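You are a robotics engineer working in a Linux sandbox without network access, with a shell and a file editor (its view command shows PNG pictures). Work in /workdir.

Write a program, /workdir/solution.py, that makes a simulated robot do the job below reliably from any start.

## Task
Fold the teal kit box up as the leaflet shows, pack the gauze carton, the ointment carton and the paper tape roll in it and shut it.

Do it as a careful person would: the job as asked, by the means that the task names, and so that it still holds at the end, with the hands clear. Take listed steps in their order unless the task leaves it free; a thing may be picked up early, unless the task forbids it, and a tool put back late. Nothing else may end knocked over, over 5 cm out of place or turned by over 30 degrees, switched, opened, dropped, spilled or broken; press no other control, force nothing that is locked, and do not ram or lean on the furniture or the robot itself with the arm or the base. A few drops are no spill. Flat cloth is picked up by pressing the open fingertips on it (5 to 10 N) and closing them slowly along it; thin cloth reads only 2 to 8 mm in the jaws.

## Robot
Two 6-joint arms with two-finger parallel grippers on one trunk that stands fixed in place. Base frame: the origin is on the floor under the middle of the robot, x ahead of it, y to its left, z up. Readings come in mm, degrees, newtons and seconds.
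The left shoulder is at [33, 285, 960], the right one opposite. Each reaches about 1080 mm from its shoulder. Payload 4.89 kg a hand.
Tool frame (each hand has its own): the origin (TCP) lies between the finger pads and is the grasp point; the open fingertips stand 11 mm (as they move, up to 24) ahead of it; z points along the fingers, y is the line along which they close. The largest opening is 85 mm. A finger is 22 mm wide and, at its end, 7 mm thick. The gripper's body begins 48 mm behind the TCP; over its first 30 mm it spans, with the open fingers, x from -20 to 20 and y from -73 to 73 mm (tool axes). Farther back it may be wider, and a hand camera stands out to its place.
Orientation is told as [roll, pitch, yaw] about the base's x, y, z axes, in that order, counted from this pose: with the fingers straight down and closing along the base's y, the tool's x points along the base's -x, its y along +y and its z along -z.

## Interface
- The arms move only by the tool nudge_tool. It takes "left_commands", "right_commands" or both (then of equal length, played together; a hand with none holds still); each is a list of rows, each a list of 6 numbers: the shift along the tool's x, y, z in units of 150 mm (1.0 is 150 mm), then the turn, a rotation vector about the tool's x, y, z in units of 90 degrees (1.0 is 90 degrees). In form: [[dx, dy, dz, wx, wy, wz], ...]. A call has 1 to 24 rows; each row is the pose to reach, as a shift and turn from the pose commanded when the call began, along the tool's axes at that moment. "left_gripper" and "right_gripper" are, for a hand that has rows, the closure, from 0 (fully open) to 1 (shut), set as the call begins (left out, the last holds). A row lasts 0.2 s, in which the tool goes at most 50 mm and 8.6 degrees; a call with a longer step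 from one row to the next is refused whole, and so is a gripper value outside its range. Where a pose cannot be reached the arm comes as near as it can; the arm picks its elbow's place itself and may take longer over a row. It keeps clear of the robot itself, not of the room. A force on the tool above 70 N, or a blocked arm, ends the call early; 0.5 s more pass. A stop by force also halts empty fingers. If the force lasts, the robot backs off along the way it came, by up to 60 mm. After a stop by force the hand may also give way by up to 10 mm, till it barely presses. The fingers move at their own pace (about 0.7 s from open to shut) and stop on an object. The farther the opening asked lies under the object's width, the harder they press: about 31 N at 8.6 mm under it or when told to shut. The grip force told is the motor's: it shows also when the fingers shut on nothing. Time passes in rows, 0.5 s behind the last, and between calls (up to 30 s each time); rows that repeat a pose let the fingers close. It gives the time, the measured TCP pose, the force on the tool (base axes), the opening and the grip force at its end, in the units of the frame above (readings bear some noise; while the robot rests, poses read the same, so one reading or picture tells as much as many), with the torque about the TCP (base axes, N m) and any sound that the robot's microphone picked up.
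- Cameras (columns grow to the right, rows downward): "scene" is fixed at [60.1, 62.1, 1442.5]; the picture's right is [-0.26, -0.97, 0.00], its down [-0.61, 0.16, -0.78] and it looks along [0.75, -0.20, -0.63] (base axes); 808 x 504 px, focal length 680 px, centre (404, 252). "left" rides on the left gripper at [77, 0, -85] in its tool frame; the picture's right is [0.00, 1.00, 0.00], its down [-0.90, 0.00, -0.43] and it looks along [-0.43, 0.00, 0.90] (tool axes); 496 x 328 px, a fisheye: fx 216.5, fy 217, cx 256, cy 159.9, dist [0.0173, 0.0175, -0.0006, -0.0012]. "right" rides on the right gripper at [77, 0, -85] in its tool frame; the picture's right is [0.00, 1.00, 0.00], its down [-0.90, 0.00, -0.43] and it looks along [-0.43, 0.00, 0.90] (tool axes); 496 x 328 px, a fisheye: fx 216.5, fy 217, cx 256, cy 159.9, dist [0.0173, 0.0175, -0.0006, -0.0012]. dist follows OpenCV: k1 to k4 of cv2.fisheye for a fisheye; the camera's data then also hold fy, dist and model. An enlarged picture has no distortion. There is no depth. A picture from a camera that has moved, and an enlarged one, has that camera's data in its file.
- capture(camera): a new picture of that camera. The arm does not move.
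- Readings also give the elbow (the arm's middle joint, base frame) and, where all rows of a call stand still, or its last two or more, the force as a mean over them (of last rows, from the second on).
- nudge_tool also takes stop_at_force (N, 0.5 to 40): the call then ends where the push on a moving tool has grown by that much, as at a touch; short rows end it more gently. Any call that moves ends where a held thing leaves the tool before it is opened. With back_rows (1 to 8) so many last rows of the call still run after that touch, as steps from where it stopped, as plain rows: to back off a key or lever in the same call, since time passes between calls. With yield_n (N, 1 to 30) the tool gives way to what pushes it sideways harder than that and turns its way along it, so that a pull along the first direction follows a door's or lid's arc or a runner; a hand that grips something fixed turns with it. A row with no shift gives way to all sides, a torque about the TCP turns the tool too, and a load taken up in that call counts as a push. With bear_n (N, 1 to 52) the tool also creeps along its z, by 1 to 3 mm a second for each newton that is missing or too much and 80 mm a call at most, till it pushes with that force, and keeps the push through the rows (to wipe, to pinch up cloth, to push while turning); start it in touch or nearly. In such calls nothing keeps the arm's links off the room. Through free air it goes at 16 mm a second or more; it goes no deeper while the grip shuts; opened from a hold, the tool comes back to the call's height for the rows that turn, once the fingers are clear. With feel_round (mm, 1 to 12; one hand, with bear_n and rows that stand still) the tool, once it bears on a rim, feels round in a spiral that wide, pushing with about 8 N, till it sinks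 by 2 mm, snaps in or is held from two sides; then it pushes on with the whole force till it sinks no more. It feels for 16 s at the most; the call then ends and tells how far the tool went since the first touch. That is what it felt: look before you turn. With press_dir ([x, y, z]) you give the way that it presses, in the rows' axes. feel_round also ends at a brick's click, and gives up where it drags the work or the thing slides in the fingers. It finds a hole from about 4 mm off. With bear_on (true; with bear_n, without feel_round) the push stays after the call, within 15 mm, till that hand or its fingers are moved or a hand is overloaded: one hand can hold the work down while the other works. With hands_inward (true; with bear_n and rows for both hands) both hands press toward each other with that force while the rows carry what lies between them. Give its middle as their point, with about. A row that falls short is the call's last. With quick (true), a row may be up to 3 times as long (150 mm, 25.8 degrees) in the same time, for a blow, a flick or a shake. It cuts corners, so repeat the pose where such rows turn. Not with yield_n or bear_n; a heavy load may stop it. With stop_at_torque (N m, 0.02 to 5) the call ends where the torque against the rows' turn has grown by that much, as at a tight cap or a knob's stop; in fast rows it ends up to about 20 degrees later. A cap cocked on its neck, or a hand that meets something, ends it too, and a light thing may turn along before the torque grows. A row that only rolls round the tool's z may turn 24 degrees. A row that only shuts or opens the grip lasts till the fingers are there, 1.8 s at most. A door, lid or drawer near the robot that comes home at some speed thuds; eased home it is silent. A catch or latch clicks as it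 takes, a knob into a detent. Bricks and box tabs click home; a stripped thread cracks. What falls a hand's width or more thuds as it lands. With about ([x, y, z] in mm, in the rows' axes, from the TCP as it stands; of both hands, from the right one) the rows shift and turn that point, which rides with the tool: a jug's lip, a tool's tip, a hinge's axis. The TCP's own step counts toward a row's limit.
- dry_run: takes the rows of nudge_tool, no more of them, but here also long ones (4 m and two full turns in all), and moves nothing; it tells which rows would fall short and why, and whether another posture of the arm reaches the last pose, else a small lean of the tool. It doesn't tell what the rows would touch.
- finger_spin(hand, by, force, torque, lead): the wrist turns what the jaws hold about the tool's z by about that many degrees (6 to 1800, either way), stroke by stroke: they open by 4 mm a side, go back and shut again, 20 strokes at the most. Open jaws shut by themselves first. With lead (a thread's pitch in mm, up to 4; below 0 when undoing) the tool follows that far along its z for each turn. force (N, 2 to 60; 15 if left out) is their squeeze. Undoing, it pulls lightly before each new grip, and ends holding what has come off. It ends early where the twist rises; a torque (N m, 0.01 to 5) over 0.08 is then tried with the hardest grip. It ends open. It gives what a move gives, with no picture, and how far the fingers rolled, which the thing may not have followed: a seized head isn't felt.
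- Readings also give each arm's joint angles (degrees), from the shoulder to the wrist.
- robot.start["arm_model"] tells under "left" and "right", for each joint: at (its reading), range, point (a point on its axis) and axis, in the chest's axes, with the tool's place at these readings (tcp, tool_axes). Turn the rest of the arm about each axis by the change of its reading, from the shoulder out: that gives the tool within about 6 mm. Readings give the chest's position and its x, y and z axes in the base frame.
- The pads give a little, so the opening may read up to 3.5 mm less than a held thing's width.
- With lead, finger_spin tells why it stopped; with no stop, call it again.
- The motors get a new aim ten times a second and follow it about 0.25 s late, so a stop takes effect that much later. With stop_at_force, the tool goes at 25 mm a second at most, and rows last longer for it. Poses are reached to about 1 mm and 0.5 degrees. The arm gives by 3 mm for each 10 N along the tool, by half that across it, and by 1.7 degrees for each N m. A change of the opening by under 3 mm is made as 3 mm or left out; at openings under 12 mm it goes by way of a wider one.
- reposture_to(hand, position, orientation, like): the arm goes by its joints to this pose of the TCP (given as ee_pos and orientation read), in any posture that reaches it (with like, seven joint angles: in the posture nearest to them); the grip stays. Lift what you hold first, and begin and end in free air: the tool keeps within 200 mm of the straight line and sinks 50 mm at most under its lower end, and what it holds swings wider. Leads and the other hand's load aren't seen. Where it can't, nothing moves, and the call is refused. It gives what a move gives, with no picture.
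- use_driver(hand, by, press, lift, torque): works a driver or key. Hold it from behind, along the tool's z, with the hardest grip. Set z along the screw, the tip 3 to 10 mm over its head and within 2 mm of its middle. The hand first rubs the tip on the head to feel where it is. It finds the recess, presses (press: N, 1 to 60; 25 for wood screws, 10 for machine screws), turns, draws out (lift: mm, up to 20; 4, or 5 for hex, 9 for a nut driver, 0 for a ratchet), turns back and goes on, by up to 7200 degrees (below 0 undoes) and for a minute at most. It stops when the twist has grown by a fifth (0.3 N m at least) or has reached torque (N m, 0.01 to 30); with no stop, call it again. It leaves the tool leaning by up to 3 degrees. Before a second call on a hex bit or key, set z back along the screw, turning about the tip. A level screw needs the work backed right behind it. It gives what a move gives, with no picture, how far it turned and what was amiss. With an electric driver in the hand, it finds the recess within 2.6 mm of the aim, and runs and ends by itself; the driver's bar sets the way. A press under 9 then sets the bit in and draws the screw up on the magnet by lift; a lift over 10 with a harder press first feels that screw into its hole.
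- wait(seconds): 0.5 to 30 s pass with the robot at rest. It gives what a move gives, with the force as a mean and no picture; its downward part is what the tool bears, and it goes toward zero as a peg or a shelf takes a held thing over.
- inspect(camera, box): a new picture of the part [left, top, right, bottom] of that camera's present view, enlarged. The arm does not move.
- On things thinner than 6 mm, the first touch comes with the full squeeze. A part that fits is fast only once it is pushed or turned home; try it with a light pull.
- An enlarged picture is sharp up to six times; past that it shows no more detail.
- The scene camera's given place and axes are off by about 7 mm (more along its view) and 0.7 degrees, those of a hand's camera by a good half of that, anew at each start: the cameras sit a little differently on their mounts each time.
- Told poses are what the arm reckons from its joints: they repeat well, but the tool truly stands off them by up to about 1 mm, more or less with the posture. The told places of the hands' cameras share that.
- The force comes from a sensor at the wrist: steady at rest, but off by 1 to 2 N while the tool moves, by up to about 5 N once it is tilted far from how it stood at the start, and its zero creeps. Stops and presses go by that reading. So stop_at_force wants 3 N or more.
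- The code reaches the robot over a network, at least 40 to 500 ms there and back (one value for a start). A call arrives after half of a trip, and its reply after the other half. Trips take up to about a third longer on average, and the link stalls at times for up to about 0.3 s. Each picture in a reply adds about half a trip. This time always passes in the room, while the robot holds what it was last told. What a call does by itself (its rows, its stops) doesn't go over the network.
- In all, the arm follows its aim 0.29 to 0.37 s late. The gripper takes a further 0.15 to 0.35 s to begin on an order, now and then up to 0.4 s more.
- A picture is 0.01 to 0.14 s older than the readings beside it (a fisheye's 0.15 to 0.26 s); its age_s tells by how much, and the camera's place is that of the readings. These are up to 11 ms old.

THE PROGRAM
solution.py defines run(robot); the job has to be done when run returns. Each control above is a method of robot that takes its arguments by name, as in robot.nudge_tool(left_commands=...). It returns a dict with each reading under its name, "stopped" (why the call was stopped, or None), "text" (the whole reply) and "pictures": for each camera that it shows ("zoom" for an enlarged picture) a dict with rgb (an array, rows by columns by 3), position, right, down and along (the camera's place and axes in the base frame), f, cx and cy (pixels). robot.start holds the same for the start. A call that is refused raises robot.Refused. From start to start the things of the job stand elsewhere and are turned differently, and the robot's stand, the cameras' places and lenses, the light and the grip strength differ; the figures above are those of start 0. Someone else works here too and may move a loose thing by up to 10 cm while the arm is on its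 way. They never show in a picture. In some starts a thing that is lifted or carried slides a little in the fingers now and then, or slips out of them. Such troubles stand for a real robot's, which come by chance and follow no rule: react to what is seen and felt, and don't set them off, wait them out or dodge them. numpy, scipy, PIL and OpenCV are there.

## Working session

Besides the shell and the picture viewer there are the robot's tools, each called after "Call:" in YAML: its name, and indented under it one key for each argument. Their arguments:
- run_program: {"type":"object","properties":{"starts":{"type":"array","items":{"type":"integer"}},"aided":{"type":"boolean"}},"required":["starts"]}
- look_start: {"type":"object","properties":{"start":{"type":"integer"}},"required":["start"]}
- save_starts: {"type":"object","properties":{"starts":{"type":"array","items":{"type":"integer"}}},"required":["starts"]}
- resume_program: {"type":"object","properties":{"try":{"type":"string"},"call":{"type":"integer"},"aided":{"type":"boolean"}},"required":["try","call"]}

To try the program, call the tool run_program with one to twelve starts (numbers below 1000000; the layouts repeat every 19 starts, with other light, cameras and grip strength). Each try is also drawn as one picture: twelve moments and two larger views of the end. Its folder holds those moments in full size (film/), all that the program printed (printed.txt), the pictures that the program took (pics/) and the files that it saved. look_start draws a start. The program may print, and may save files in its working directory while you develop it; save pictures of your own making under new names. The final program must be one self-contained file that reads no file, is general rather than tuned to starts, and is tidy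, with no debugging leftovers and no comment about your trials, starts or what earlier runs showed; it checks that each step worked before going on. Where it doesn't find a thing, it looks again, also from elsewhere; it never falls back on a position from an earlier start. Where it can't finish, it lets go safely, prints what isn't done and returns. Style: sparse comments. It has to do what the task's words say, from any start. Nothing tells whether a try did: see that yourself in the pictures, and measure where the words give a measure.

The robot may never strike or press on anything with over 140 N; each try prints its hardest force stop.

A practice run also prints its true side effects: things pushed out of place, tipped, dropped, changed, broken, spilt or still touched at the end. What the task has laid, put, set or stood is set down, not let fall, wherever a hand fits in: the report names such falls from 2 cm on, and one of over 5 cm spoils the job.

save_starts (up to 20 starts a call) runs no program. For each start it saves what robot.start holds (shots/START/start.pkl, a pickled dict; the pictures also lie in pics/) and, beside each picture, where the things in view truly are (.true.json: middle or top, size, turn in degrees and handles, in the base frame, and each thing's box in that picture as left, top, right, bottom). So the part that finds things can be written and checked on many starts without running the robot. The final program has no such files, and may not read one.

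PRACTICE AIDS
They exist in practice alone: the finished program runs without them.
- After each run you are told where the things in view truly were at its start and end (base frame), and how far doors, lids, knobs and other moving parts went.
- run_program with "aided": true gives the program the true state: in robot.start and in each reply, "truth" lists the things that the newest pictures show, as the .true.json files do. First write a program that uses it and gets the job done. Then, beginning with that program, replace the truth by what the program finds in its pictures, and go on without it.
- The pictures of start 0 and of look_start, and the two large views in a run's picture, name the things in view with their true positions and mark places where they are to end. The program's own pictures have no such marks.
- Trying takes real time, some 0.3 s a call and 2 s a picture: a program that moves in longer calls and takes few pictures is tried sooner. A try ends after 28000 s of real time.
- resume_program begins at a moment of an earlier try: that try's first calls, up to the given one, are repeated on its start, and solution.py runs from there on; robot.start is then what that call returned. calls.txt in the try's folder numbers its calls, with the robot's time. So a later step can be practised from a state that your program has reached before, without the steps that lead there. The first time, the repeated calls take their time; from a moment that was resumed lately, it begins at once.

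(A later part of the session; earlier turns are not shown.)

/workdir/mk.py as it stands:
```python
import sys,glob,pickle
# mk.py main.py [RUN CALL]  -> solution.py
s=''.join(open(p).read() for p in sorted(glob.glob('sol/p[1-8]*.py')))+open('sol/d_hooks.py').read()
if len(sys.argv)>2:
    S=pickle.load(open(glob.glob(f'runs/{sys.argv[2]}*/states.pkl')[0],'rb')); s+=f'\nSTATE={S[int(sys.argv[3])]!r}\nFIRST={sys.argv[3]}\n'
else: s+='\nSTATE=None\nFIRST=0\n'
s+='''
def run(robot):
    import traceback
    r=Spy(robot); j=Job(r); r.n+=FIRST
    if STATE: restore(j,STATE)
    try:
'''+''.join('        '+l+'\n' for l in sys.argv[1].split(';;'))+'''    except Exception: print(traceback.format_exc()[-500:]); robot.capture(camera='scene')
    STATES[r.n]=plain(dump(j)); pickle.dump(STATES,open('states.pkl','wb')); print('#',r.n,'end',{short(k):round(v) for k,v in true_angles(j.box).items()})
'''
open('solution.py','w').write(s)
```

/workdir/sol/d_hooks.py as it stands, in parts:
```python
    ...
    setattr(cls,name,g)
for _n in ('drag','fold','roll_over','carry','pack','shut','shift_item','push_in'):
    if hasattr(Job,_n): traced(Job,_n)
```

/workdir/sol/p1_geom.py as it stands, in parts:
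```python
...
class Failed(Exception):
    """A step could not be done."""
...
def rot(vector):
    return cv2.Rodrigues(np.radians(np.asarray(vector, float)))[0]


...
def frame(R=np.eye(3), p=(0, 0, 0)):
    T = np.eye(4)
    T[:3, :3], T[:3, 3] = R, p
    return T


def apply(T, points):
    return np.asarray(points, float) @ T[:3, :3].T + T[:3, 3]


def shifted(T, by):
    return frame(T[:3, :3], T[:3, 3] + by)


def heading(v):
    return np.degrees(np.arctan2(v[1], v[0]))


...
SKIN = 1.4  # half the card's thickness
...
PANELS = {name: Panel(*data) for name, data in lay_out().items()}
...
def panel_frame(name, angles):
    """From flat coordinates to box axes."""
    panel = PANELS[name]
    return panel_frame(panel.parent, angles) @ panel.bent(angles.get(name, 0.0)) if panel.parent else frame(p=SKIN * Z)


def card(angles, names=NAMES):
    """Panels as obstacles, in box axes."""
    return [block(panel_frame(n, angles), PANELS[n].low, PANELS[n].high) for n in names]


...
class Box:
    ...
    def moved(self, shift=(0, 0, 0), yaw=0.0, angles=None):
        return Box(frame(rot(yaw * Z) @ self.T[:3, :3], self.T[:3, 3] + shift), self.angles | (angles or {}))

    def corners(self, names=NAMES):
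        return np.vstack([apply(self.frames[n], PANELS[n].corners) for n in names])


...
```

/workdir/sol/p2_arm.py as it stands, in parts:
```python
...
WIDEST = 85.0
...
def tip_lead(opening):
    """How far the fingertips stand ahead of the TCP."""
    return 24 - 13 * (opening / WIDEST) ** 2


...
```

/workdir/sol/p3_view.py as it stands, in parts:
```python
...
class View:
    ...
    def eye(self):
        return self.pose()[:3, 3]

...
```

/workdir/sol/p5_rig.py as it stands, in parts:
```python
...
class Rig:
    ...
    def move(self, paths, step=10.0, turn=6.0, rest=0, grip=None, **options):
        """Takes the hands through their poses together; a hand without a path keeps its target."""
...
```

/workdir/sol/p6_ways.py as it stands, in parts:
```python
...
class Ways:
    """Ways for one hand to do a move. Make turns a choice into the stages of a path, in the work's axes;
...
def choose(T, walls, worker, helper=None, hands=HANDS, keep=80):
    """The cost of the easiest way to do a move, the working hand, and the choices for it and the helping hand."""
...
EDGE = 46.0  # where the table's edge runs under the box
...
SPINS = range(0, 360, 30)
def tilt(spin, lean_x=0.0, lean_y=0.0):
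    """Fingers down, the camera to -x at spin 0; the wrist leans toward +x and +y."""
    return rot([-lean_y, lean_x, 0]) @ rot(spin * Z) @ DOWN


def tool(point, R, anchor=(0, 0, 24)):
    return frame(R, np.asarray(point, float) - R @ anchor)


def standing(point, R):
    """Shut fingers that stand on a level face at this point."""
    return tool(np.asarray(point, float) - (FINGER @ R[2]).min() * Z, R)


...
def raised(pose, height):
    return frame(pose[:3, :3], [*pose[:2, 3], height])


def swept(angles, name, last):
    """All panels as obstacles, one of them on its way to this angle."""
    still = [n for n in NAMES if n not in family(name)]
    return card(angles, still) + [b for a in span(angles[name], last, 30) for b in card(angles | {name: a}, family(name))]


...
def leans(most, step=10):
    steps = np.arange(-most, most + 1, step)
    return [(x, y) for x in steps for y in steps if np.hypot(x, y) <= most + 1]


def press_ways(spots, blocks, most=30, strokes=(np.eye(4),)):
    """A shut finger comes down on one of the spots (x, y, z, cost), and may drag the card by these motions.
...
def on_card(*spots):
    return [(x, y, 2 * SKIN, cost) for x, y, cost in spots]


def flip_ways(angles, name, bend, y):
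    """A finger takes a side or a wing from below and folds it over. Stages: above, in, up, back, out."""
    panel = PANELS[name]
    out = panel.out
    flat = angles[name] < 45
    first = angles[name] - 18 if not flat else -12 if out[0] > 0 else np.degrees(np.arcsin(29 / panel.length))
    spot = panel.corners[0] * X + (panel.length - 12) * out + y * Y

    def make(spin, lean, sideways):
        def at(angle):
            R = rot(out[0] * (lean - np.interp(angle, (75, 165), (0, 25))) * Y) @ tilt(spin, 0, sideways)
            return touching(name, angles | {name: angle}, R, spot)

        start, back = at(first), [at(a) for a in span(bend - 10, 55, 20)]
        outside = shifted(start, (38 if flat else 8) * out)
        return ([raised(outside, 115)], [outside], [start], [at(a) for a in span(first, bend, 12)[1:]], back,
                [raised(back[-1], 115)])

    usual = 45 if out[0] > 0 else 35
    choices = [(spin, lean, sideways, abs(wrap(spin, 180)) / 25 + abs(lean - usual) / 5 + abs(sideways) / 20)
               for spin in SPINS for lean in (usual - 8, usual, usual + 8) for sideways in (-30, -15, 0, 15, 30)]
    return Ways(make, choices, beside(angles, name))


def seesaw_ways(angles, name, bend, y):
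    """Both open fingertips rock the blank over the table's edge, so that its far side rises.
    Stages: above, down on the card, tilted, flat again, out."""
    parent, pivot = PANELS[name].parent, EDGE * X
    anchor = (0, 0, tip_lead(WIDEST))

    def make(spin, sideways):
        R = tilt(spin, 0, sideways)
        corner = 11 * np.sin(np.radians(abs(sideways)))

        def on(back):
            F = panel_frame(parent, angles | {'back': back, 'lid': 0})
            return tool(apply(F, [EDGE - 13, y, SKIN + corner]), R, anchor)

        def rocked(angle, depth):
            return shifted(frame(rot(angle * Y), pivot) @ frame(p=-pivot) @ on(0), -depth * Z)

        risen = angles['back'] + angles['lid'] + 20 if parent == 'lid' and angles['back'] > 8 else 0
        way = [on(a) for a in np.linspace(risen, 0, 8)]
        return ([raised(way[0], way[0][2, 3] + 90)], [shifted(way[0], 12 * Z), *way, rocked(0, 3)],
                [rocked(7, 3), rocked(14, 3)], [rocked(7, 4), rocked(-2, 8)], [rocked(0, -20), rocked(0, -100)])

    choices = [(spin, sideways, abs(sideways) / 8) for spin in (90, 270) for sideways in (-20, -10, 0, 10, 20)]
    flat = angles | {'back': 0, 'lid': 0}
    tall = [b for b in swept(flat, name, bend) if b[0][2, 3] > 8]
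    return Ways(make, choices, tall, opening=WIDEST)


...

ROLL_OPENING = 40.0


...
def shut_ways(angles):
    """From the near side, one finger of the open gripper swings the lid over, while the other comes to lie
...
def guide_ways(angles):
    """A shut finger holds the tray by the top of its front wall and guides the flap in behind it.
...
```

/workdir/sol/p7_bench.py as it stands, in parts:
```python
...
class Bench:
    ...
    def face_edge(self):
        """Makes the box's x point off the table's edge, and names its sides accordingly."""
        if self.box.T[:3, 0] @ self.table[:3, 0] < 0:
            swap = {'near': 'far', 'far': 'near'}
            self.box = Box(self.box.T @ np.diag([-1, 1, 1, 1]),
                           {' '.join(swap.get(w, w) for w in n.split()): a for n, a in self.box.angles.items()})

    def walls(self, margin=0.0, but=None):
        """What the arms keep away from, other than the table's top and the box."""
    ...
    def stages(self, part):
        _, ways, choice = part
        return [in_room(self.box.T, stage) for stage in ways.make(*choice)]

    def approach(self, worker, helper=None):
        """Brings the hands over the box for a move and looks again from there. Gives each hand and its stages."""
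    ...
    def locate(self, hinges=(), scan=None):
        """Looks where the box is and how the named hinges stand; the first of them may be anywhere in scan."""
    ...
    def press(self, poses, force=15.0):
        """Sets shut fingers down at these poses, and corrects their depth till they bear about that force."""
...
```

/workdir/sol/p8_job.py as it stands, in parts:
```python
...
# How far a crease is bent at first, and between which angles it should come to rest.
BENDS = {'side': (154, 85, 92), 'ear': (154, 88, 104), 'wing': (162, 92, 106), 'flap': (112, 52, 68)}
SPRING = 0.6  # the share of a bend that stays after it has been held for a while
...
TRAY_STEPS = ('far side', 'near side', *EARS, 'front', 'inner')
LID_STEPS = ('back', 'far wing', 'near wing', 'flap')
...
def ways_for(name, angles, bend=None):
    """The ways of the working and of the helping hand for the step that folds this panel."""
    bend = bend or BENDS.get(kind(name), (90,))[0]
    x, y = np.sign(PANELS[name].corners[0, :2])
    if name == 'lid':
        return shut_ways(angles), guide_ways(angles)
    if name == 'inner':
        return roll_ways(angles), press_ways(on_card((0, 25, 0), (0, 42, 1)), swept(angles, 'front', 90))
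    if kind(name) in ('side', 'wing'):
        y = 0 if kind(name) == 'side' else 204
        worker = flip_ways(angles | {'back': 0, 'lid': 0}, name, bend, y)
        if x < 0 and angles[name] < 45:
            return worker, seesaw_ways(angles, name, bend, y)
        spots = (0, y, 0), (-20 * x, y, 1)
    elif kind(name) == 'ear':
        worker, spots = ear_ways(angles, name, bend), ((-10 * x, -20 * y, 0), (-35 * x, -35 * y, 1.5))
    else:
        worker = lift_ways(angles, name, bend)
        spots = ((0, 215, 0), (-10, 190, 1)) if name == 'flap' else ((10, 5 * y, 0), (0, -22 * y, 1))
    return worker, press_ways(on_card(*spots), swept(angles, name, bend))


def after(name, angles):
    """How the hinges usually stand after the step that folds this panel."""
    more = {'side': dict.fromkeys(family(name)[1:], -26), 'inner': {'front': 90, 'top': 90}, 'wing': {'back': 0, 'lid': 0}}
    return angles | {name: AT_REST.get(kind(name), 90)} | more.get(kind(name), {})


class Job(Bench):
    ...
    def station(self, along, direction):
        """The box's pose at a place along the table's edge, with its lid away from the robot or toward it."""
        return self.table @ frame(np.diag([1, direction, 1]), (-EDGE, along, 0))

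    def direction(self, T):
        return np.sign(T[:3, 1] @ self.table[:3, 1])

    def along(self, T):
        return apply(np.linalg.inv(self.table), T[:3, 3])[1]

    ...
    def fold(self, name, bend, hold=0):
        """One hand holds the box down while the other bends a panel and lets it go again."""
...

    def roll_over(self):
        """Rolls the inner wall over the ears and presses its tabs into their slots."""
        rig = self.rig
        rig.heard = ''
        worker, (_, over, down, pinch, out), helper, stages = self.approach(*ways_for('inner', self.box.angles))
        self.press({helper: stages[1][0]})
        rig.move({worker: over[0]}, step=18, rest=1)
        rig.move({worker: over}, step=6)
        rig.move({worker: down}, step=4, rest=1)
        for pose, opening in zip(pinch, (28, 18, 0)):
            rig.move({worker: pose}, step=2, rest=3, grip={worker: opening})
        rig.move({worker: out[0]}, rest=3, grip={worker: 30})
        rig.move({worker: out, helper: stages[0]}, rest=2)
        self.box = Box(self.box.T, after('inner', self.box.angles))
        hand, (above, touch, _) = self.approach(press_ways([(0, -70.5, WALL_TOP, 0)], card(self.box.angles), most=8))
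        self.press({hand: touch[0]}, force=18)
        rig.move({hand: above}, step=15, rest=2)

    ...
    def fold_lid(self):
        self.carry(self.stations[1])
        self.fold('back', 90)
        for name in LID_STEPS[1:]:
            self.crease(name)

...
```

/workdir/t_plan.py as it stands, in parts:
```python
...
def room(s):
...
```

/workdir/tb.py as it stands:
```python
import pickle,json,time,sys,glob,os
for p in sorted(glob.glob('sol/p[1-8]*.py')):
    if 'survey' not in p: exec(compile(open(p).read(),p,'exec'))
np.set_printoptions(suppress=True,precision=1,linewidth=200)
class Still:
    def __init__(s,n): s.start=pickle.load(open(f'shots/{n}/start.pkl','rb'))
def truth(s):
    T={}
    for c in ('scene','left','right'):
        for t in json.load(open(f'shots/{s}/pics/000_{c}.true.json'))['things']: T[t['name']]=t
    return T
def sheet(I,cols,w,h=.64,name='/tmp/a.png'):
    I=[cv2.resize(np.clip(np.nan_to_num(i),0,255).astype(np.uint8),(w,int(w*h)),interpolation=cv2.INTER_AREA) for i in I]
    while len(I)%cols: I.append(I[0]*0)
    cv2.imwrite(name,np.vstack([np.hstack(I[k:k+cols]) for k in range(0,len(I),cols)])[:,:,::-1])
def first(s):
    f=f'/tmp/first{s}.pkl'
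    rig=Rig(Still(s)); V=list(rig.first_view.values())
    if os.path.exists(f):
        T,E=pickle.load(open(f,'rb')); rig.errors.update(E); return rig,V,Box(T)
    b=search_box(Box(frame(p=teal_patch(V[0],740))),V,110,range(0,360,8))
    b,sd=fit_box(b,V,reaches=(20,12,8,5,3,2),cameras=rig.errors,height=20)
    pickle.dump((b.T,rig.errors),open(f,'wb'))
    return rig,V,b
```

Call:
resume_program:
  try: "032_start0"
  call: 234
  aided: true

```text
start 0: the program ran to its end; ended at 834 s after 90 calls; force stops 0; side effects: none; picture: runs/034_start0/film.png
truly, at the start (base frame, mm): teal kit box middle [728.0, -20.0, 741.0], turned -131.0 degrees; gauze carton middle [924.0, -357.0, 751.0], turned -38.0 degrees; teal kit box inside top [730.0, -21.0, 743.0], turned -131.0 degrees; ointment carton middle [1105.0, -297.0, 750.0], turned 153.0 degrees; paper tape roll middle [734.0, 243.0, 749.0], turned -72.0 degrees; teal kit box inner wall middle [613.0, 79.0, 741.0], turned to 0.0 degrees (shut 90.0, open 0.0); teal kit box left front ear middle [728.0, 132.0, 741.0], turned to -0.0 degrees (shut 90.0, open 0.0); teal kit box wall top middle [633.0, 62.0, 741.0], turned to -0.0 degrees (shut 90.0, open 0.0); teal kit box front wall middle [654.0, 44.0, 741.0], turned to -0.0 degrees (shut 90.0, open 0.0); teal kit box right back ear middle [727.0, -172.0, 741.0], turned to 0.0 degrees (shut 90.0, open 0.0); teal kit box right lid wing middle [807.0, -227.0, 741.0], turned to 0.0 degrees (shut 90.0, open 0.0); teal kit box left side middle [804.0, 67.0, 741.0], turned to 0.0 degrees (shut 90.0, open 0.0); teal kit box right side middle [653.0, -108.0, 741.0], turned to 0.0 degrees (shut 90.0, open 0.0); teal kit box right front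 ear middle [577.0, -43.0, 741.0], turned to -0.0 degrees (shut 90.0, open 0.0); teal kit box back wall middle [803.0, -84.0, 741.0], turned to -0.0 degrees (shut 90.0, open 0.0); teal kit box lid middle [873.0, -145.0, 741.0], turned to 0.0 degrees (shut 90.0, open 0.0)
truly, at the end (base frame, mm): teal kit box middle [619.0, -75.0, 780.0], turned -135.0 degrees; gauze carton middle [924.0, -357.0, 751.0], turned -38.0 degrees; teal kit box inside top [621.0, -76.0, 780.0], turned -135.0 degrees; ointment carton middle [1105.0, -297.0, 750.0], turned 153.0 degrees; paper tape roll middle [734.0, 243.0, 749.0], turned -72.0 degrees
truly, parts that move: teal kit box inner wall turns from 90 (shut) to 0 (open) degrees: 0 at the start, 0 to 108.8 on the way, 96.4 at the end; teal kit box left front ear turns from 90 (shut) to 0 (open) degrees: -0 at the start, -19.4 to 153 on the way, 89.6 at the end; teal kit box wall top turns from 90 (shut) to 0 (open) degrees: -0 at the start, -0 to 97.1 on the way, 82.6 at the end; teal kit box front wall turns from 90 (shut) to 0 (open) degrees: -0 at the start, -0 to 92.1 on the way, 89.4 at the end; teal kit box right back ear turns from 90 (shut) to 0 (open) degrees: 0 at the start, -46.9 to 162 on the way, 96.1 at the end; teal kit box right lid wing turns from 90 (shut) to 0 (open) degrees: 0 at the start, 0 to 0.1 on the way, 0 at the end; teal kit box left side turns from 90 (shut) to 0 (open) degrees: 0 at the start, 0 to 143 on the way, 88.9 at the end; teal kit box right side turns from 90 (shut) to 0 (open) degrees: 0 at the start, 0 to 151.2 on the way, 90.6 at the end
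far side: ok -197..143 best -37 cost 21
back: ok -337..-37 best -97 cost 20
lid: ok -337..163 best -97 cost 4
#237 carry
 242 see -48,-71,1.9 err [-0.1  0.3] 0.0 536/602 sd0.2
 250 see -46,-96,-0.0 err [-0.3  0.6] 0.1 546/603 sd0.2
#250 fold back 90
 256 see -46,-95,0.1 err [ 0.4 -0.4] 0.3 472/610 sd0.2
 268 see -46,-96,-0.8 err [ 0.8 -0.3] 0.3 373/498 sd0.7 back=36(36) lid=0(-0)
#268 fold far wing 162
 274 see -47,-95,-0.8 err [ 1.4 -0.6] 0.3 461/570 sd0.2
  STOP 284 stopped in row 3 (right hand): the held thing left the tool;
 288 see -40,-95,-0.4 err [-7.5  7.5] -0.3 333/549 sd0.6 fw=85(86) back=1(31) lid=-2(-0)
#288 fold far wing 174
 294 see -39,-94,-0.2 err [-7.8  6.6] -0.1 298/695 sd0.3
 309 see1 -39,-94,-0.2 err [-8.2  6.7] -0.1 470/1048 sd0.2
 309 see2 -39,-94,-0.2 err [-8.2  6.7] -0.1 470/1048 sd0.2
^^^
  File "solution.py", line 1951, in g
    return f(self,*a,**k)
  File "solution.py", line 1672, in fold
    worker, (_, outside, start, up, back, out), helper, stages = self.approach(*ways)
                                                                 ~~~~~~~~~~~~~^^^^^^^
  File "solution.py", line 1408, in approach
    self.locate()
    ~~~~~~~~~~~^^
  File "solution.py", line 1436, in locate
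    raise Failed('the box was not found again')
<run_path>.Failed: the box was not found again

# 323 end {'front': 89, 'top': 83, 'inner': 96, 'back': 31, 'lid': 0, 'flap': 0, 'ns': 91, 'nfe': 90, 'nbe': 96, 'nw': 0, 'fs': 89, 'ffe': 90, 'fbe': 91, 'fw': 86}
```

```bash
cd /workdir && python - <<'E'
p='sol/p6_ways.py'; s=open(p).read()
s=s.replace('''ROLL_OPENING = 40.0
''','''def lower_ways(angles):
    """A finger lays the raised lid flat again. Stages: above, down."""
    def make(spin, lean_x, lean_y):
        way = [standing(apply(panel_frame('lid', {'back': a}), (0, 220, SKIN)), tilt(spin, lean_x, lean_y))
               for a in np.linspace(angles['back'] + angles['lid'] + 15, 0, 8)]
        return [shifted(way[0], 40 * Z)], way

    choices = [(spin, *lean, np.hypot(*lean) / 20) for spin in SPINS for lean in leans(30, 15) if lean[1] <= 0]
    return Ways(make, choices, card(angles, ['near side', 'far side']))


ROLL_OPENING = 40.0
''')
# seesaw: lid is flat
s=s.replace('''        def on(back):
            F = panel_frame(parent, angles | {'back': back, 'lid': 0})
            return tool(apply(F, [EDGE - 13, y, SKIN + corner]), R, anchor)

        def rocked(angle, depth):
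            return shifted(frame(rot(angle * Y), pivot) @ frame(p=-pivot) @ on(0), -depth * Z)

        risen = angles['back'] + angles['lid'] + 20 if parent == 'lid' and angles['back'] > 8 else 0
        way = [on(a) for a in np.linspace(risen, 0, 8)]
        return ([raised(way[0], way[0][2, 3] + 90)], [shifted(way[0], 12 * Z), *way, rocked(0, 3)],
''','''        def rocked(angle, depth):
            on = tool((EDGE - 13, y, 2 * SKIN + corner), R, anchor)
            return shifted(frame(rot(angle * Y), pivot) @ frame(p=-pivot) @ on, -depth * Z)

        return ([rocked(0, -90)], [rocked(0, -25), rocked(0, 3)],
''')
s=s.replace("    parent, pivot = PANELS[name].parent, EDGE * X\n    anchor = (0, 0, tip_lead(WIDEST))\n","    pivot, anchor = EDGE * X, (0, 0, tip_lead(WIDEST))\n")
s=s.replace("""    flat = angles | {'back': 0, 'lid': 0}
    tall = [b for b in swept(flat, name, bend) if b[0][2, 3] > 8]""","""    tall = [b for b in swept(angles, name, bend) if b[0][2, 3] > 8]""")
open(p,'w').write(s)
p='sol/p8_job.py'; s=open(p).read()
s=s.replace("""    x, y = np.sign(PANELS[name].corners[0, :2])
    if name == 'lid':
        return shut_ways(angles), guide_ways(angles)
""","""    x, y = np.sign(PANELS[name].corners[0, :2])
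    if name == 'lid':
        return shut_ways(angles), guide_ways(angles)
    if name != 'back':
        angles = angles | {'back': 0, 'lid': 0}
""")
s=s.replace("flip_ways(angles | {'back': 0, 'lid': 0}, name, bend, y)","flip_ways(angles, name, bend, y)")
s=s.replace("""    def roll_over(self):""","""    def lay_lid_flat(self):
        \"\"\"The wings and the flap can only be worked on a lid that lies on the table.\"\"\"
        for _ in range(3):
            angles = self.box.angles
            if angles['back'] + 0.7 * angles['lid'] < 7:
                return
            holding = press_ways(on_card((0, -10, 0), (0, 15, 1)), card(angles))
            worker, (above, down), helper, stages = self.approach(lower_ways(angles), holding)
            self.press({helper: stages[1][0]})
            self.rig.move({worker: [*down, shifted(down[-1], -2 * Z)]}, step=8, rest=12)
            self.rig.move({worker: above}, step=15)
            self.rig.move({helper: stages[0]}, step=15, rest=2)
            self.box = self.box.moved(angles={'back': 0, 'lid': 0})
            self.locate(['back', 'lid'], scan=range(0, 41, 4))
        raise Failed('the lid does not lie flat')

    def roll_over(self):""")
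s=s.replace("""        self.fold('back', 90)
""","""        self.fold('back', 90)
        self.lay_lid_flat()
""")
s=s.replace("'wing': (162, 92, 106)","'wing': (166, 92, 106)")
open(p,'w').write(s)
p='sol/d_hooks.py'; s=open(p).read()
s=s.replace("('drag','fold',","('drag','fold','lay_lid_flat',")
open(p,'w').write(s)
E
python mk.py "j.lay_lid_flat();;[j.crease(n) for n in LID_STEPS[1:]];;j.fill();;j.shut();;j.push_in()" 034 268
```

```text
(no output)
```

Call:
resume_program:
  try: "034_start0"
  call: 268
  aided: true

```text
start 0: the program ran to its end; ended at 1128 s after 223 calls; force stops 0; side effects: none; picture: runs/035_start0/film.png
truly, at the start (base frame, mm): teal kit box middle [728.0, -20.0, 741.0], turned -131.0 degrees; gauze carton middle [924.0, -357.0, 751.0], turned -38.0 degrees; teal kit box inside top [730.0, -21.0, 743.0], turned -131.0 degrees; ointment carton middle [1105.0, -297.0, 750.0], turned 153.0 degrees; paper tape roll middle [734.0, 243.0, 749.0], turned -72.0 degrees; teal kit box inner wall middle [613.0, 79.0, 741.0], turned to 0.0 degrees (shut 90.0, open 0.0); teal kit box left front ear middle [728.0, 132.0, 741.0], turned to -0.0 degrees (shut 90.0, open 0.0); teal kit box wall top middle [633.0, 62.0, 741.0], turned to -0.0 degrees (shut 90.0, open 0.0); teal kit box front wall middle [654.0, 44.0, 741.0], turned to -0.0 degrees (shut 90.0, open 0.0); teal kit box right back ear middle [727.0, -172.0, 741.0], turned to 0.0 degrees (shut 90.0, open 0.0); teal kit box right lid wing middle [807.0, -227.0, 741.0], turned to 0.0 degrees (shut 90.0, open 0.0); teal kit box left side middle [804.0, 67.0, 741.0], turned to 0.0 degrees (shut 90.0, open 0.0); teal kit box right side middle [653.0, -108.0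, 741.0], turned to 0.0 degrees (shut 90.0, open 0.0); teal kit box right front ear middle [577.0, -43.0, 741.0], turned to -0.0 degrees (shut 90.0, open 0.0); teal kit box back wall middle [803.0, -84.0, 741.0], turned to -0.0 degrees (shut 90.0, open 0.0); teal kit box lid middle [873.0, -145.0, 741.0], turned to 0.0 degrees (shut 90.0, open 0.0)
truly, at the end (base frame, mm): teal kit box middle [663.0, -9.0, 741.0], turned -141.0 degrees; gauze carton middle [673.0, 26.0, 754.0], turned 129.0 degrees; teal kit box inside top [664.0, -11.0, 743.0], turned -141.0 degrees; ointment carton middle [716.0, -37.0, 753.0], turned -139.0 degrees; paper tape roll middle [627.0, -27.0, 752.0], turned 177.0 degrees; teal kit box right lid wing middle [599.0, -66.0, 771.0], turned to 95.8 degrees (shut 90.0, open 0.0); teal kit box right side middle [592.0, -67.0, 766.0], turned to 90.6 degrees (shut 90.0, open 0.0); teal kit box right back ear middle [657.0, -104.0, 765.0], turned to 91.4 degrees (shut 90.0, open 0.0); teal kit box lid middle [668.0, -15.0, 789.0], turned to 92.6 degrees (shut 90.0, open 0.0); teal kit box wall top middle [618.0, 46.0, 790.0], turned to 83.0 degrees (shut 90.0, open 0.0); teal kit box lid flap middle [624.0, 39.0, 769.0], turned to 87.0 degrees (shut 90.0, open 0.0); teal kit box inner wall middle [621.0, 43.0, 767.0], turned to 96.1 degrees (shut 90.0, open 0.0); teal kit box front wall middle [616.0, 48.0, 766.0], turned to 89.4 degrees (shut 90.0, open 0.0); teal kit box back wall middle [710.0, -68.0, 766.0], turned to 87.5 degrees (shut 90.0, open 0.0); teal kit box left back ear middle [757.0, -24.0, 765.0], turned to 90.7 degrees (shut 90.0, open 0.0); teal kit box left lid wing middle [731.0, 40.0, 771.0], turned to 101.0 degrees (shut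 90.0, open 0.0)
truly, parts that move: teal kit box inner wall turns from 90 (shut) to 0 (open) degrees: 0 at the start, 0 to 97.8 on the way, 96.1 at the end; teal kit box left front ear turns from 90 (shut) to 0 (open) degrees: -0 at the start, -0 to 89.6 on the way, 89.6 at the end; teal kit box wall top turns from 90 (shut) to 0 (open) degrees: -0 at the start, -0 to 83 on the way, 83 at the end; teal kit box front wall turns from 90 (shut) to 0 (open) degrees: -0 at the start, -0 to 90.5 on the way, 89.4 at the end; teal kit box right back ear turns from 90 (shut) to 0 (open) degrees: 0 at the start, 0 to 96.7 on the way, 91.4 at the end; teal kit box right lid wing turns from 90 (shut) to 0 (open) degrees: 0 at the start, 0 to 160.4 on the way, 95.8 at the end; teal kit box left side turns from 90 (shut) to 0 (open) degrees: 0 at the start, 0 to 90.5 on the way, 90.5 at the end; teal kit box right side turns from 90 (shut) to 0 (open) degrees: 0 at the start, 0 to 90.6 on the way, 90.6 at the end
#271 lay_lid_flat
 277 see -46,-96,-0.8 err [ 1.  -0.4] 0.3 360/517 sd0.2
 287 see -46,-96,-0.8 err [-0.2 -0.3] 0.4 502/615 sd1.0 back=6(5) lid=-1(-1)
#287 fold far wing 162
 293 see -46,-96,-0.7 err [-0.1 -0.3] 0.4 486/579 sd0.2
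 305 see -41,-94,-0.7 err [ 0.9 -0.5] 0.4 473/566 sd0.7 fw=92(91) back=8(6) lid=-2(-0)
#305 fold far wing 174
 311 see -40,-94,-0.8 err [ 0.7 -0.5] 0.4 517/677 sd0.2
 325 see -40,-94,-0.7 err [ 0.8 -0.7] -0.6 512/674 sd0.7 fw=102(101) back=7(7) lid=-1(-0)
#325 fold near wing 168
 330 see -40,-95,-0.7 err [ 0.5 -0.3] -0.6 552/622 sd0.2
 345 see -40,-93,-0.3 err [ 1.1 -0.4] -0.2 577/648 sd0.8 nw=96(96) back=8(7) lid=-1(-0)
#345 fold flap 112
 350 see -40,-94,-0.3 err [ 0.7 -0.1] -0.2 546/635 sd0.2
 365 see -39,-94,0.2 err [ 0.3 -0. ] 0.3 552/656 sd0.7 flap=62(64) back=5(8) lid=3(-0)
#365 carry
 370 see -39,-94,0.2 err [ 0.3 -0. ] 0.3 553/643 sd0.2
 378 see -46,-97,0.0 err [ 0.1 -0.1] 0.2 551/641 sd0.2
#378 pack gauze carton
#378 shift_item gauze carton
 382 gauze box -10,427,-83 err [-0.1  0.7] 0
 400 gauze box -30,-20,89 err [ 0.1 -0.7] -1
 403 see -47,-95,0.0 err [ 1.6 -0.8] 0.2 352/424 sd0.2
#403 pack ointment carton
#403 shift_item ointment carton
 408 ointm box -173,491,-70 err [-18.9  10.8] 2
 413 ointm box -178,512,-72 err [-0.9 -1.2] 0
 418 ointm box -177,501,-71 err [-9.9  6.3] 1
 432 ointm box -26,42,1 err [1.8 0.1] 5
 435 see -49,-102,-0.5 err [ 1.4 -0.3] -0.3 331/516 sd0.2
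#435 pack paper tape roll
#435 shift_item paper tape roll
 440 paper box -297,-128,-45 err [0.2 0.4] -18
 455 paper box 46,-13,30 err [-5.1 -3.3] -17
 458 see -49,-102,-0.9 err [1.1 0.1] -0.7 380/537 sd0.2
#458 shut
 465 see -49,-102,-0.8 err [ 0.9 -0. ] -0.6 346/564 sd0.2
 479 see -46,-107,-5.6 err [ 0.7 -0.1] 0.6 316/396 sd0.4 lid=93(92) back=87(88)
#479 push_in
 484 see -46,-107,-5.9 err [ 1.  -0.4] 0.3 154/256 sd0.2
 491 see -118,-98,-6.5 err [ 0.6 -0.7] -0.3 175/272 sd0.2
# 491 end {'front': 89, 'top': 83, 'inner': 96, 'back': 88, 'lid': 93, 'flap': 87, 'ns': 91, 'nfe': 90, 'nbe': 91, 'nw': 96, 'fs': 90, 'ffe': 90, 'fbe': 91, 'fw': 101}
```

View /workdir/runs/035_start0/film.png

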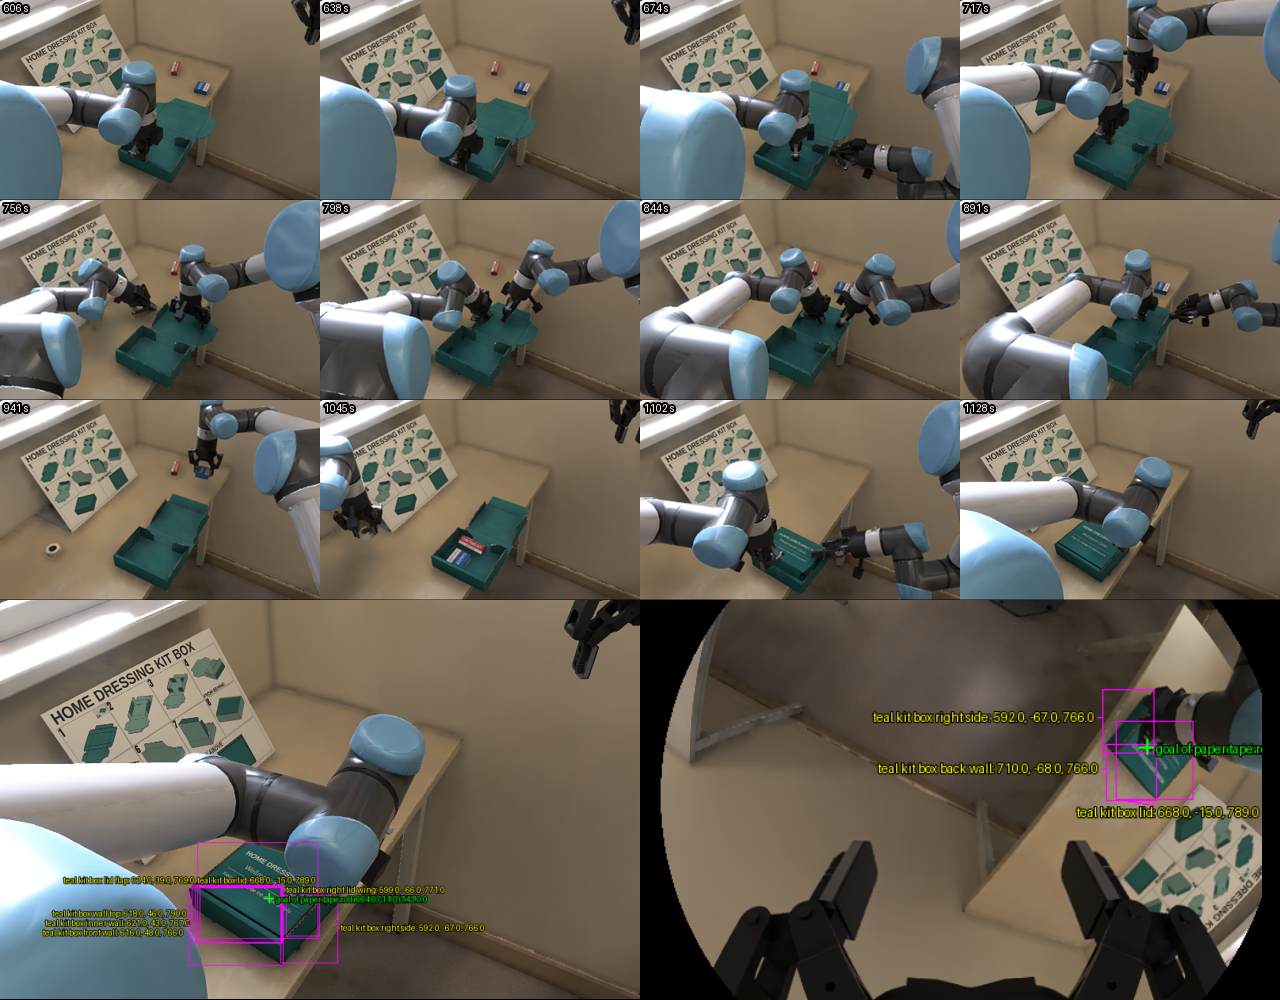

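```bash
cd /workdir && cp -r sol sol_bak035
ls runs/035*/pics | wc -l; ls runs/035*/*.pkl
```

```text
168
runs/035_start0/states.pkl
runs/035_start0/v277.pkl
runs/035_start0/v287.pkl
runs/035_start0/v293.pkl
runs/035_start0/v305.pkl
runs/035_start0/v311.pkl
runs/035_start0/v325.pkl
runs/035_start0/v330.pkl
runs/035_start0/v345.pkl
runs/035_start0/v350.pkl
runs/035_start0/v365.pkl
runs/035_start0/v370.pkl
runs/035_start0/v378.pkl
runs/035_start0/v382.pkl
runs/035_start0/v400.pkl
runs/035_start0/v403.pkl
runs/035_start0/v408.pkl
runs/035_start0/v413.pkl
runs/035_start0/v418.pkl
runs/035_start0/v432.pkl
runs/035_start0/v435.pkl
runs/035_start0/v440.pkl
runs/035_start0/v455.pkl
runs/035_start0/v458.pkl
runs/035_start0/v465.pkl
runs/035_start0/v479.pkl
runs/035_start0/v484.pkl
runs/035_start0/v491.pkl
```

```bash
cd /workdir && cat t_plan.py t_why.py t_st.py; ls /tmp/room* /tmp/first* | head -50 | tr '\n' ' '
```

```text
exec(open('tb.py').read())
def room(s):
    f=f'/tmp/room{s}.pkl'
    if not os.path.exists(f):
        rig,V,b=first(s); t=find_edge(b,V); T=truth(s); t[2,3]=740; b.T[2,3]=740
        items={n:frame(rot(T[n]['yaw']*Z),[*T[n]['centre'][:2],740]) for n in SIZES}
        e=find_ends(t,V,np.vstack([b.corners()]+[P[:3,3] for P in items.values()]))
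        e[0]=e[1]-990
        pickle.dump((b.T,t,e,find_leaflet(t,V),items),open(f,'wb'))
    return pickle.load(open(f,'rb'))
def steps():
    A=dict.fromkeys(NAMES[1:],0.); S={}
    def T(n,f):
        t0=time.time(); S[n]=f(); print(n,[len(w.choices) for w in S[n] if w],round(time.time()-t0,1),end='; ')
    T('fs',lambda:(flip_ways(A,'far side',160,0),seesaw_ways(A,'far side',160,0))); A=A|{'far side':88,'far front ear':-26,'far back ear':-26}
    T('ns',lambda:(flip_ways(A,'near side',160,0),press_ways(on_card((0,0,0),(-20,0,1)),swept(A,'near side',155)))); A=A|{'near side':88,'near front ear':-26,'near back ear':-26}
    for e in ('far back','near back','far front','near front'):
        n=e+' ear'; sx=-1 if 'far' in e else 1; sy=1 if 'back' in e else -1
        T(e,lambda:(ear_ways(A,n,156),press_ways(on_card((-10*sx,-20*sy,0),(-35*sx,-35*sy,1.5)),swept(A,n,156)))); A=A|{n:92}
    T('fw',lambda:(lift_ways(A,'front',90),press_ways(on_card((10,-10,0),(0,25,1)),swept(A,'front',90)))); A=A|{'front':48}
    T('ro',lambda:(roll_ways(A),press_ways(on_card((0,25,0),(0,45,1)),swept(A,'front',90)))); A=A|{'front':90,'top':90,'inner':90}
    T('bw',lambda:(lift_ways(A,'back',90),press_ways(on_card((10,5,0),(0,-20,1)),swept(A,'back',90)))); A=A|{'back':30}
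    B=A|{'back':0}
    T('fg',lambda:(flip_ways(B,'far wing',166,204),seesaw_ways(A,'far wing',166,204))); A=B|{'far wing':98}
    T('ng',lambda:(flip_ways(A,'near wing',166,204),press_ways(on_card((0,204,0),(-20,200,1)),swept(A,'near wing',166)))); A=A|{'near wing':98}
    T('fl',lambda:(lift_ways(A,'flap',115),press_ways(on_card((0,215,0),(-10,190,1)),swept(A,'flap',115)))); A=A|{'flap':58}
    T('sh',lambda:(shut_ways(A),guide_ways(A)))
    print(); return S
if __name__=='__main__':
    S=steps()
    for s in map(int,sys.argv[1:]):
        B,t,e,L,items=room(s); inv=np.linalg.inv(t)
        far=1 if t[0,1]>0 else 0
        walls=[block(t,(-900,-2000,-700),(-520,2000,1500)),block(L,(0,-220,-60),(330,220,5)),block(t,(-900,e[1],-700),(900,e[1]+300,1500)) if far else block(t,(-900,e[0]-300,-700),(900,e[0],1500))]
        print('start',s,'ends',np.round(e),'box',apply(inv,B[:3,3]).round(),{n[0]:apply(inv,P[:3,3])[:2].round().tolist() for n,P in items.items()},list(S))
        for u in np.arange(e[0]+100,e[1]-290,60):
            t0=time.time(); r=[choose(t@frame(p=(-EDGE,u,0)),walls,*w) for w in S.values()]
            print(f'{u:5.0f}',*[f"{c[0]:3.0f}{c[1][0]}" if c[1] else '  --' for c in r],round(time.time()-t0,1))
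exec(open('t_plan.py').read().split("if __name__")[0])
S=steps()
def walls_of(s):
    B,t,e,L,items=room(s); far=1 if t[0,1]>0 else 0
    return t,e,[block(t,(-900,-2000,-700),(-520,2000,1500)),block(L,(0,-220,-60),(330,220,5)),block(t,(-900,e[1],-700),(900,e[1]+300,1500)) if far else block(t,(-900,e[0]-300,-700),(900,e[0],1500))]
for a in sys.argv[1:]:
    s,n=a.split(':'); t,e,walls=walls_of(int(s)); print(a)
    for u in np.arange(e[0]+100,e[1]-290,100):
        T=t@frame(p=(-EDGE,u,0)); out=[]
        for w in S[n]:
            for h in HANDS:
                c,ch,_,_=w.rated(h,T,walls,300); q=joints(h,in_room(T,w.paths)); sl=np.minimum(q-JOINT_LOW,JOINT_HIGH-q).min(1); k=sl.min(1).argmax()
                out.append(f'{h[0]} {len(ch)}/{(sl.min(1)>0).sum()} '+(f'{c[0]:.0f}' if ch else f'q{sl[k].argmin()+1}:{sl[k].min():.0f}'))
        c=choose(T,walls,*S[n]); print(f'{u:5.0f}',' | '.join(out),'=>',round(c[0]),c[1],*[[round(float(v)) for v in x] for x in c[2:] if x])
exec(open('t_plan.py').read().split("def steps")[0])
def job(s):
    B,t,e,L,items=room(s); j=Job(Still(s)); j.table,j.ends,j.leaflet,j.items=t,e,L,items; j.box=Box(B); j.face_edge(); return j
def rs(self,steps,places,costs,smooth):
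    ok=places[costs<NEVER]; print(f'  {steps[0]}: ok {ok.min():.0f}..{ok.max():.0f} ({len(ok)}) best {places[smooth.argmin()]:.0f} cost {costs[smooth.argmin()]:.0f}',end='')
Job.report_station=rs
if __name__=='__main__':
  for s in map(int,sys.argv[1:]):
    j=job(s); t0=time.time(); print(s,f'at {j.along():.0f} d{j.direction():.0f}',end='')
    for steps,d in ((TRAY_STEPS,j.direction()),(LID_STEPS,1),(('lid',),1)):
        try:
            T=j.best_station(steps,d); print(' way',''.join(n[0] for n in j.in_the_way([T])),end='')
        except NoWay as e: print('  NO',steps[0],end='')
        A=j.box.angles
        for n in steps: A=after(n,A)
        j.box=Box(T,A)
    print(' ',round(time.time()-t0),'s')
/tmp/first0.pkl /tmp/first1.pkl /tmp/first10.pkl /tmp/first11.pkl /tmp/first12.pkl /tmp/first13.pkl /tmp/first14.pkl /tmp/first15.pkl /tmp/first16.pkl /tmp/first17.pkl /tmp/first18.pkl /tmp/first2.pkl /tmp/first3.pkl /tmp/first4.pkl /tmp/first5.pkl /tmp/first6.pkl /tmp/first7.pkl /tmp/first8.pkl /tmp/first9.pkl /tmp/room0.pkl /tmp/room1.pkl /tmp/room10.pkl /tmp/room11.pkl /tmp/room12.pkl /tmp/room13.pkl /tmp/room14.pkl /tmp/room15.pkl /tmp/room16.pkl /tmp/room17.pkl /tmp/room18.pkl /tmp/room2.pkl /tmp/room3.pkl /tmp/room4.pkl /tmp/room5.pkl /tmp/room6.pkl /tmp/room7.pkl /tmp/room8.pkl /tmp/room9.pkl 
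```

```bash
cd /workdir && cat > t_st.py <<'E'
exec(open('t_plan.py').read().split("def steps")[0])
def job(s):
    B,t,e,L,items=room(s); j=Job(Still(s)); j.table,j.ends,j.leaflet,j.items=t,e,L,items; j.box=Box(B); j.face_edge(); return j
def moves():
    A=Box(np.eye(4)).angles; M={}
    for n in TRAY_STEPS+LID_STEPS+('lid',):
        M[n]=ways_for(n,A); A=after(n,A)
    return M
def short(n): return ''.join(w[0] for w in n.split()) if ' ' in n else n
if __name__=='__main__':
  M=moves()
  only=os.environ.get('ONLY')
  for s in map(int,sys.argv[1:]):
    j=job(s); d=j.direction(j.box.T); print(s,f'at {j.along(j.box.T):.0f} d{d:.0f} ends',np.round(j.ends),'edge',j.table[:2,3].round(),round(heading(j.table[:3,1])))
    places=np.arange(round(j.ends[0]+100,-1),j.ends[1]-100,40.); print('     ',*[f'{u:4.0f}' for u in places])
    for n,m in M.items():
        if only and short(n) not in only.split(): continue
        r=[choose(j.station(u,d if n in TRAY_STEPS else 1),j.walls()[:4],*m,keep=40) for u in places]
        print(f'{short(n):5}',*[f"{c[0]:3.0f}{c[1][0]}" if c[1] else '   -' for c in r])
E
export OMP_NUM_THREADS=1; (python t_st.py 12 18 > /tmp/o1 &  python t_st.py 9 3 > /tmp/o2; wait); cat /tmp/o1 /tmp/o2
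```

```text
12 at -40 d1 ends [-499.  491.] edge [679.  95.] 0
      -400 -360 -320 -280 -240 -200 -160 -120  -80  -40    0   40   80  120  160  200  240  280  320  360
fs     17l  14l  16l    -    -    -  19l    -    -    -    -    -    -    -    -    -    -    -    -    -
ns      4r   3r   2r   1r   1r   1r   1r   1r   1r   1r   1r   1r   1r   1r   1r   1r   2r   3r   4r    -
ffe      -    -  12l   7r   3r   2l   1l   1l   1l   1l   1l   1l   2l   2l   2l   6l    -    -    -    -
nfe      -    -   7r   4r   1r   1r   1r   1r   1r   1r   1r   1r   1r   1r   1r   2r   3r   5r    -    -
fbe     5l   3l   2l   1l   1l   1l   1l   1l   1l   1l   1l   1l   1l   1l   2l   4l  10l    -    -    -
nbe    12r   8r   4r   3r   2r   2r   1r   1r   1r   1r   1r   2r   4r   6r    -    -    -    -    -    -
front    -  20l  11l   8l   7l   4r   3r   3r   3r   3r   3r   3r   3r   3r   3r   3r   4r   5r  10r    -
inner    -    -    -    -    -    -    -    -  14r   6r   6l   8r   9r  12r  12r  13r    -    -    -    -
back   15r   7r   6r   6r   6r   6r   6r   6r   6r   6r   6r   6r   6r   6r   9r    -    -    -    -    -
fw     19l  16l  11l  21l  23l    -    -    -    -    -    -    -    -    -    -    -    -    -    -    -
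nw      1r   1r   1r   1r   1r   1r   1r   1r   1r   1r   1r   2r   3r   6r    -    -    -    -    -    -
flap    6r   6r   6r   6r   6r   6r   6r   6r  10r    -    -    -    -    -    -    -    -    -    -    -
lid      -    -    -    -    -    -  14r   4r   3r   3r    -    -    -    -    -    -    -    -    -    -
18 at 38 d-1 ends [-478.  512.] edge [670.  94.] 0
      -380 -340 -300 -260 -220 -180 -140 -100  -60  -20   20   60  100  140  180  220  260  300  340  380
fs     15l  15l  24l    -    -    -  21l    -    -    -    -    -    -    -    -    -    -    -    -    -
ns      3r   3r   1r   1r   1r   1r   1r   1r   1r   1r   1r   1r   1r   1r   1r   2r   2r   3r   9r    -
ffe     5l   2l   2l   1l   1l   1l   1l   1l   1l   1l   1l   1l   1l   1l   3l   3l  11l    -    -    -
nfe     9r   8r   4r   2r   2r   1r   1r   1r   1r   1r   1r   2r   3r  13r    -    -    -    -    -    -
fbe      -  20l  11l   6l   2r   2l   1l   1l   2l   2l   2l   2l   2l   2l   3l    -    -    -    -    -
nbe      -    -   4r   3r   2r   2r   2r   2r   2r   2r   2r   2r   2r   2r   2r   2r   3r  10r    -    -
front   5r   4r   4r   4r   4r   4r   4r   4r   4r   4r   4r   4r   4r   6r  14r    -    -    -    -    -
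inner    -  13l  13l   9l   8l   8l   8l   8l    -    -    -    -    -    -    -    -    -    -    -    -
back   11r   6r   6r   6r   6r   6r   6r   6r   6r   6r   6r   6r   6r   6r  14r    -    -    -    -    -
fw       -  17l  13l  22l    -    -    -    -    -    -    -    -    -    -    -    -    -    -    -    -
nw      1r   1r   1r   1r   1r   1r   1r   1r   1r   1r   2r   2r   3r    -    -    -    -    -    -    -
flap    6r   6r   6r   6r   6r   6r   6r   6r    -    -    -    -    -    -    -    -    -    -    -    -
lid      -    -    -    -    -    -  10r   3r   3r  10r    -    -    -    -    -    -    -    -    -    -
9 at -45 d1 ends [-517.  473.] edge [ 563. -359.] -45
      -420 -380 -340 -300 -260 -220 -180 -140 -100  -60  -20   20   60  100  140  180  220  260  300  340
fs     21r  10l   6l   5l   4r   3r   5r   6r   6r   7r  11r  12l  13l  15l    -    -    -    -    -    -
ns       -    -    -    -    -  11r   6r   3r   2r   2r   2r   2r   1r   3r    -    -    -    -    -    -
ffe     4l   2l   2l   2l   1l   1l   1l   1l   1l   1l   1l   1l   2l   2l   4l    -    -    -    -    -
nfe      -    -    -    -   5l   2l   2l   2l   2l   2l   2l   2l   2l   2l    -    -    -    -    -    -
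fbe    19r   6r   5r   3r   3r   2r   3l   2l   2r   2r   2r   3r   3r   3r   8r    -    -    -    -    -
nbe     5r   3r   3r   2r   2r   2r   2r   1r   1r   1r   1r   1r   1r   2r   4r    -    -    -    -    -
front    -    -    -    -    -    -    -    -    -    -  13r  12r  16r    -    -    -    -    -    -    -
inner    -    -    -    -    -    -  12l   8l   8l   6l   6l   6l   9l    -    -    -    -    -    -    -
back     -    -    -    -    -    -    -  11r   8r   7r   7r   7r   7r   7r    -    -    -    -    -    -
fw      4r   4r   4r   6r   8r   7l   8l   8l   9l    -    -    -    -    -    -    -    -    -    -    -
nw      9r   6r   3r   2r   2r   2r   2r   2r   2r    -    -    -    -    -    -    -    -    -    -    -
flap    8r   6r   5r   5r   5r   6r   6r   7r   8r    -    -    -    -    -    -    -    -    -    -    -
lid      -    -    -    -    -    -    -  10r   4r   1r   1r   1r   1r  14r    -    -    -    -    -    -
3 at 45 d-1 ends [-551.  439.] edge [ 586. -382.] -45
      -450 -410 -370 -330 -290 -250 -210 -170 -130  -90  -50  -10   30   70  110  150  190  230  270  310
fs     21r  10l   6l   5l   4r   3r   6r   6r   6r   7r  11r    -    -    -    -    -    -    -    -    -
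ns       -    -    -    -    -  10r   6r   3r   2r   2r   2r   2r   1r   3r    -    -    -    -    -    -
ffe    18r   6r   5r   3r   3r   2r   3l   2l   2r   2r   2r   3r   3r   3r   4r    -    -    -    -    -
nfe     5r   3r   3r   2r   2r   2r   1r   1r   1r   1r   1r   1r   1r   2r   3r    -    -    -    -    -
fbe     5l   2l   2l   2l   2l   1l   1l   1l   1l   1l   1l   2l   2l   2l   4l    -    -    -    -    -
nbe      -    -    -  14l   5l   2l   2l   2l   2l   2l   2l   2l   2l   2l    -    -    -    -    -    -
front    -    -    -  14r   9r   6r   4r   4r   3r   3r   4r   4r   5r   5r   9r    -    -    -    -    -
inner    -  15r  11r   9r   6r   6r   6r   6r   6r   6r   6r   3r   7r    -    -    -    -    -    -    -
back     -    -    -    -    -    -    -  11r   8r   7r   7r   7r   7r   7r    -    -    -    -    -    -
fw      4r   4r   4r   6r   8r   7l  19l  21l  16l    -    -    -    -    -    -    -    -    -    -    -
nw      9r   5r   3r   2r   2r   2r   2r   2r   2r    -    -    -    -    -    -    -    -    -    -    -
flap    8r   6r   5r   5r   5r   6r   6r   7r   8r    -    -    -    -    -    -    -    -    -    -    -
lid      -    -    -    -    -    -    -   9r   4r   1r   1r   1r   1r  18r    -    -    -    -    -    -
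```

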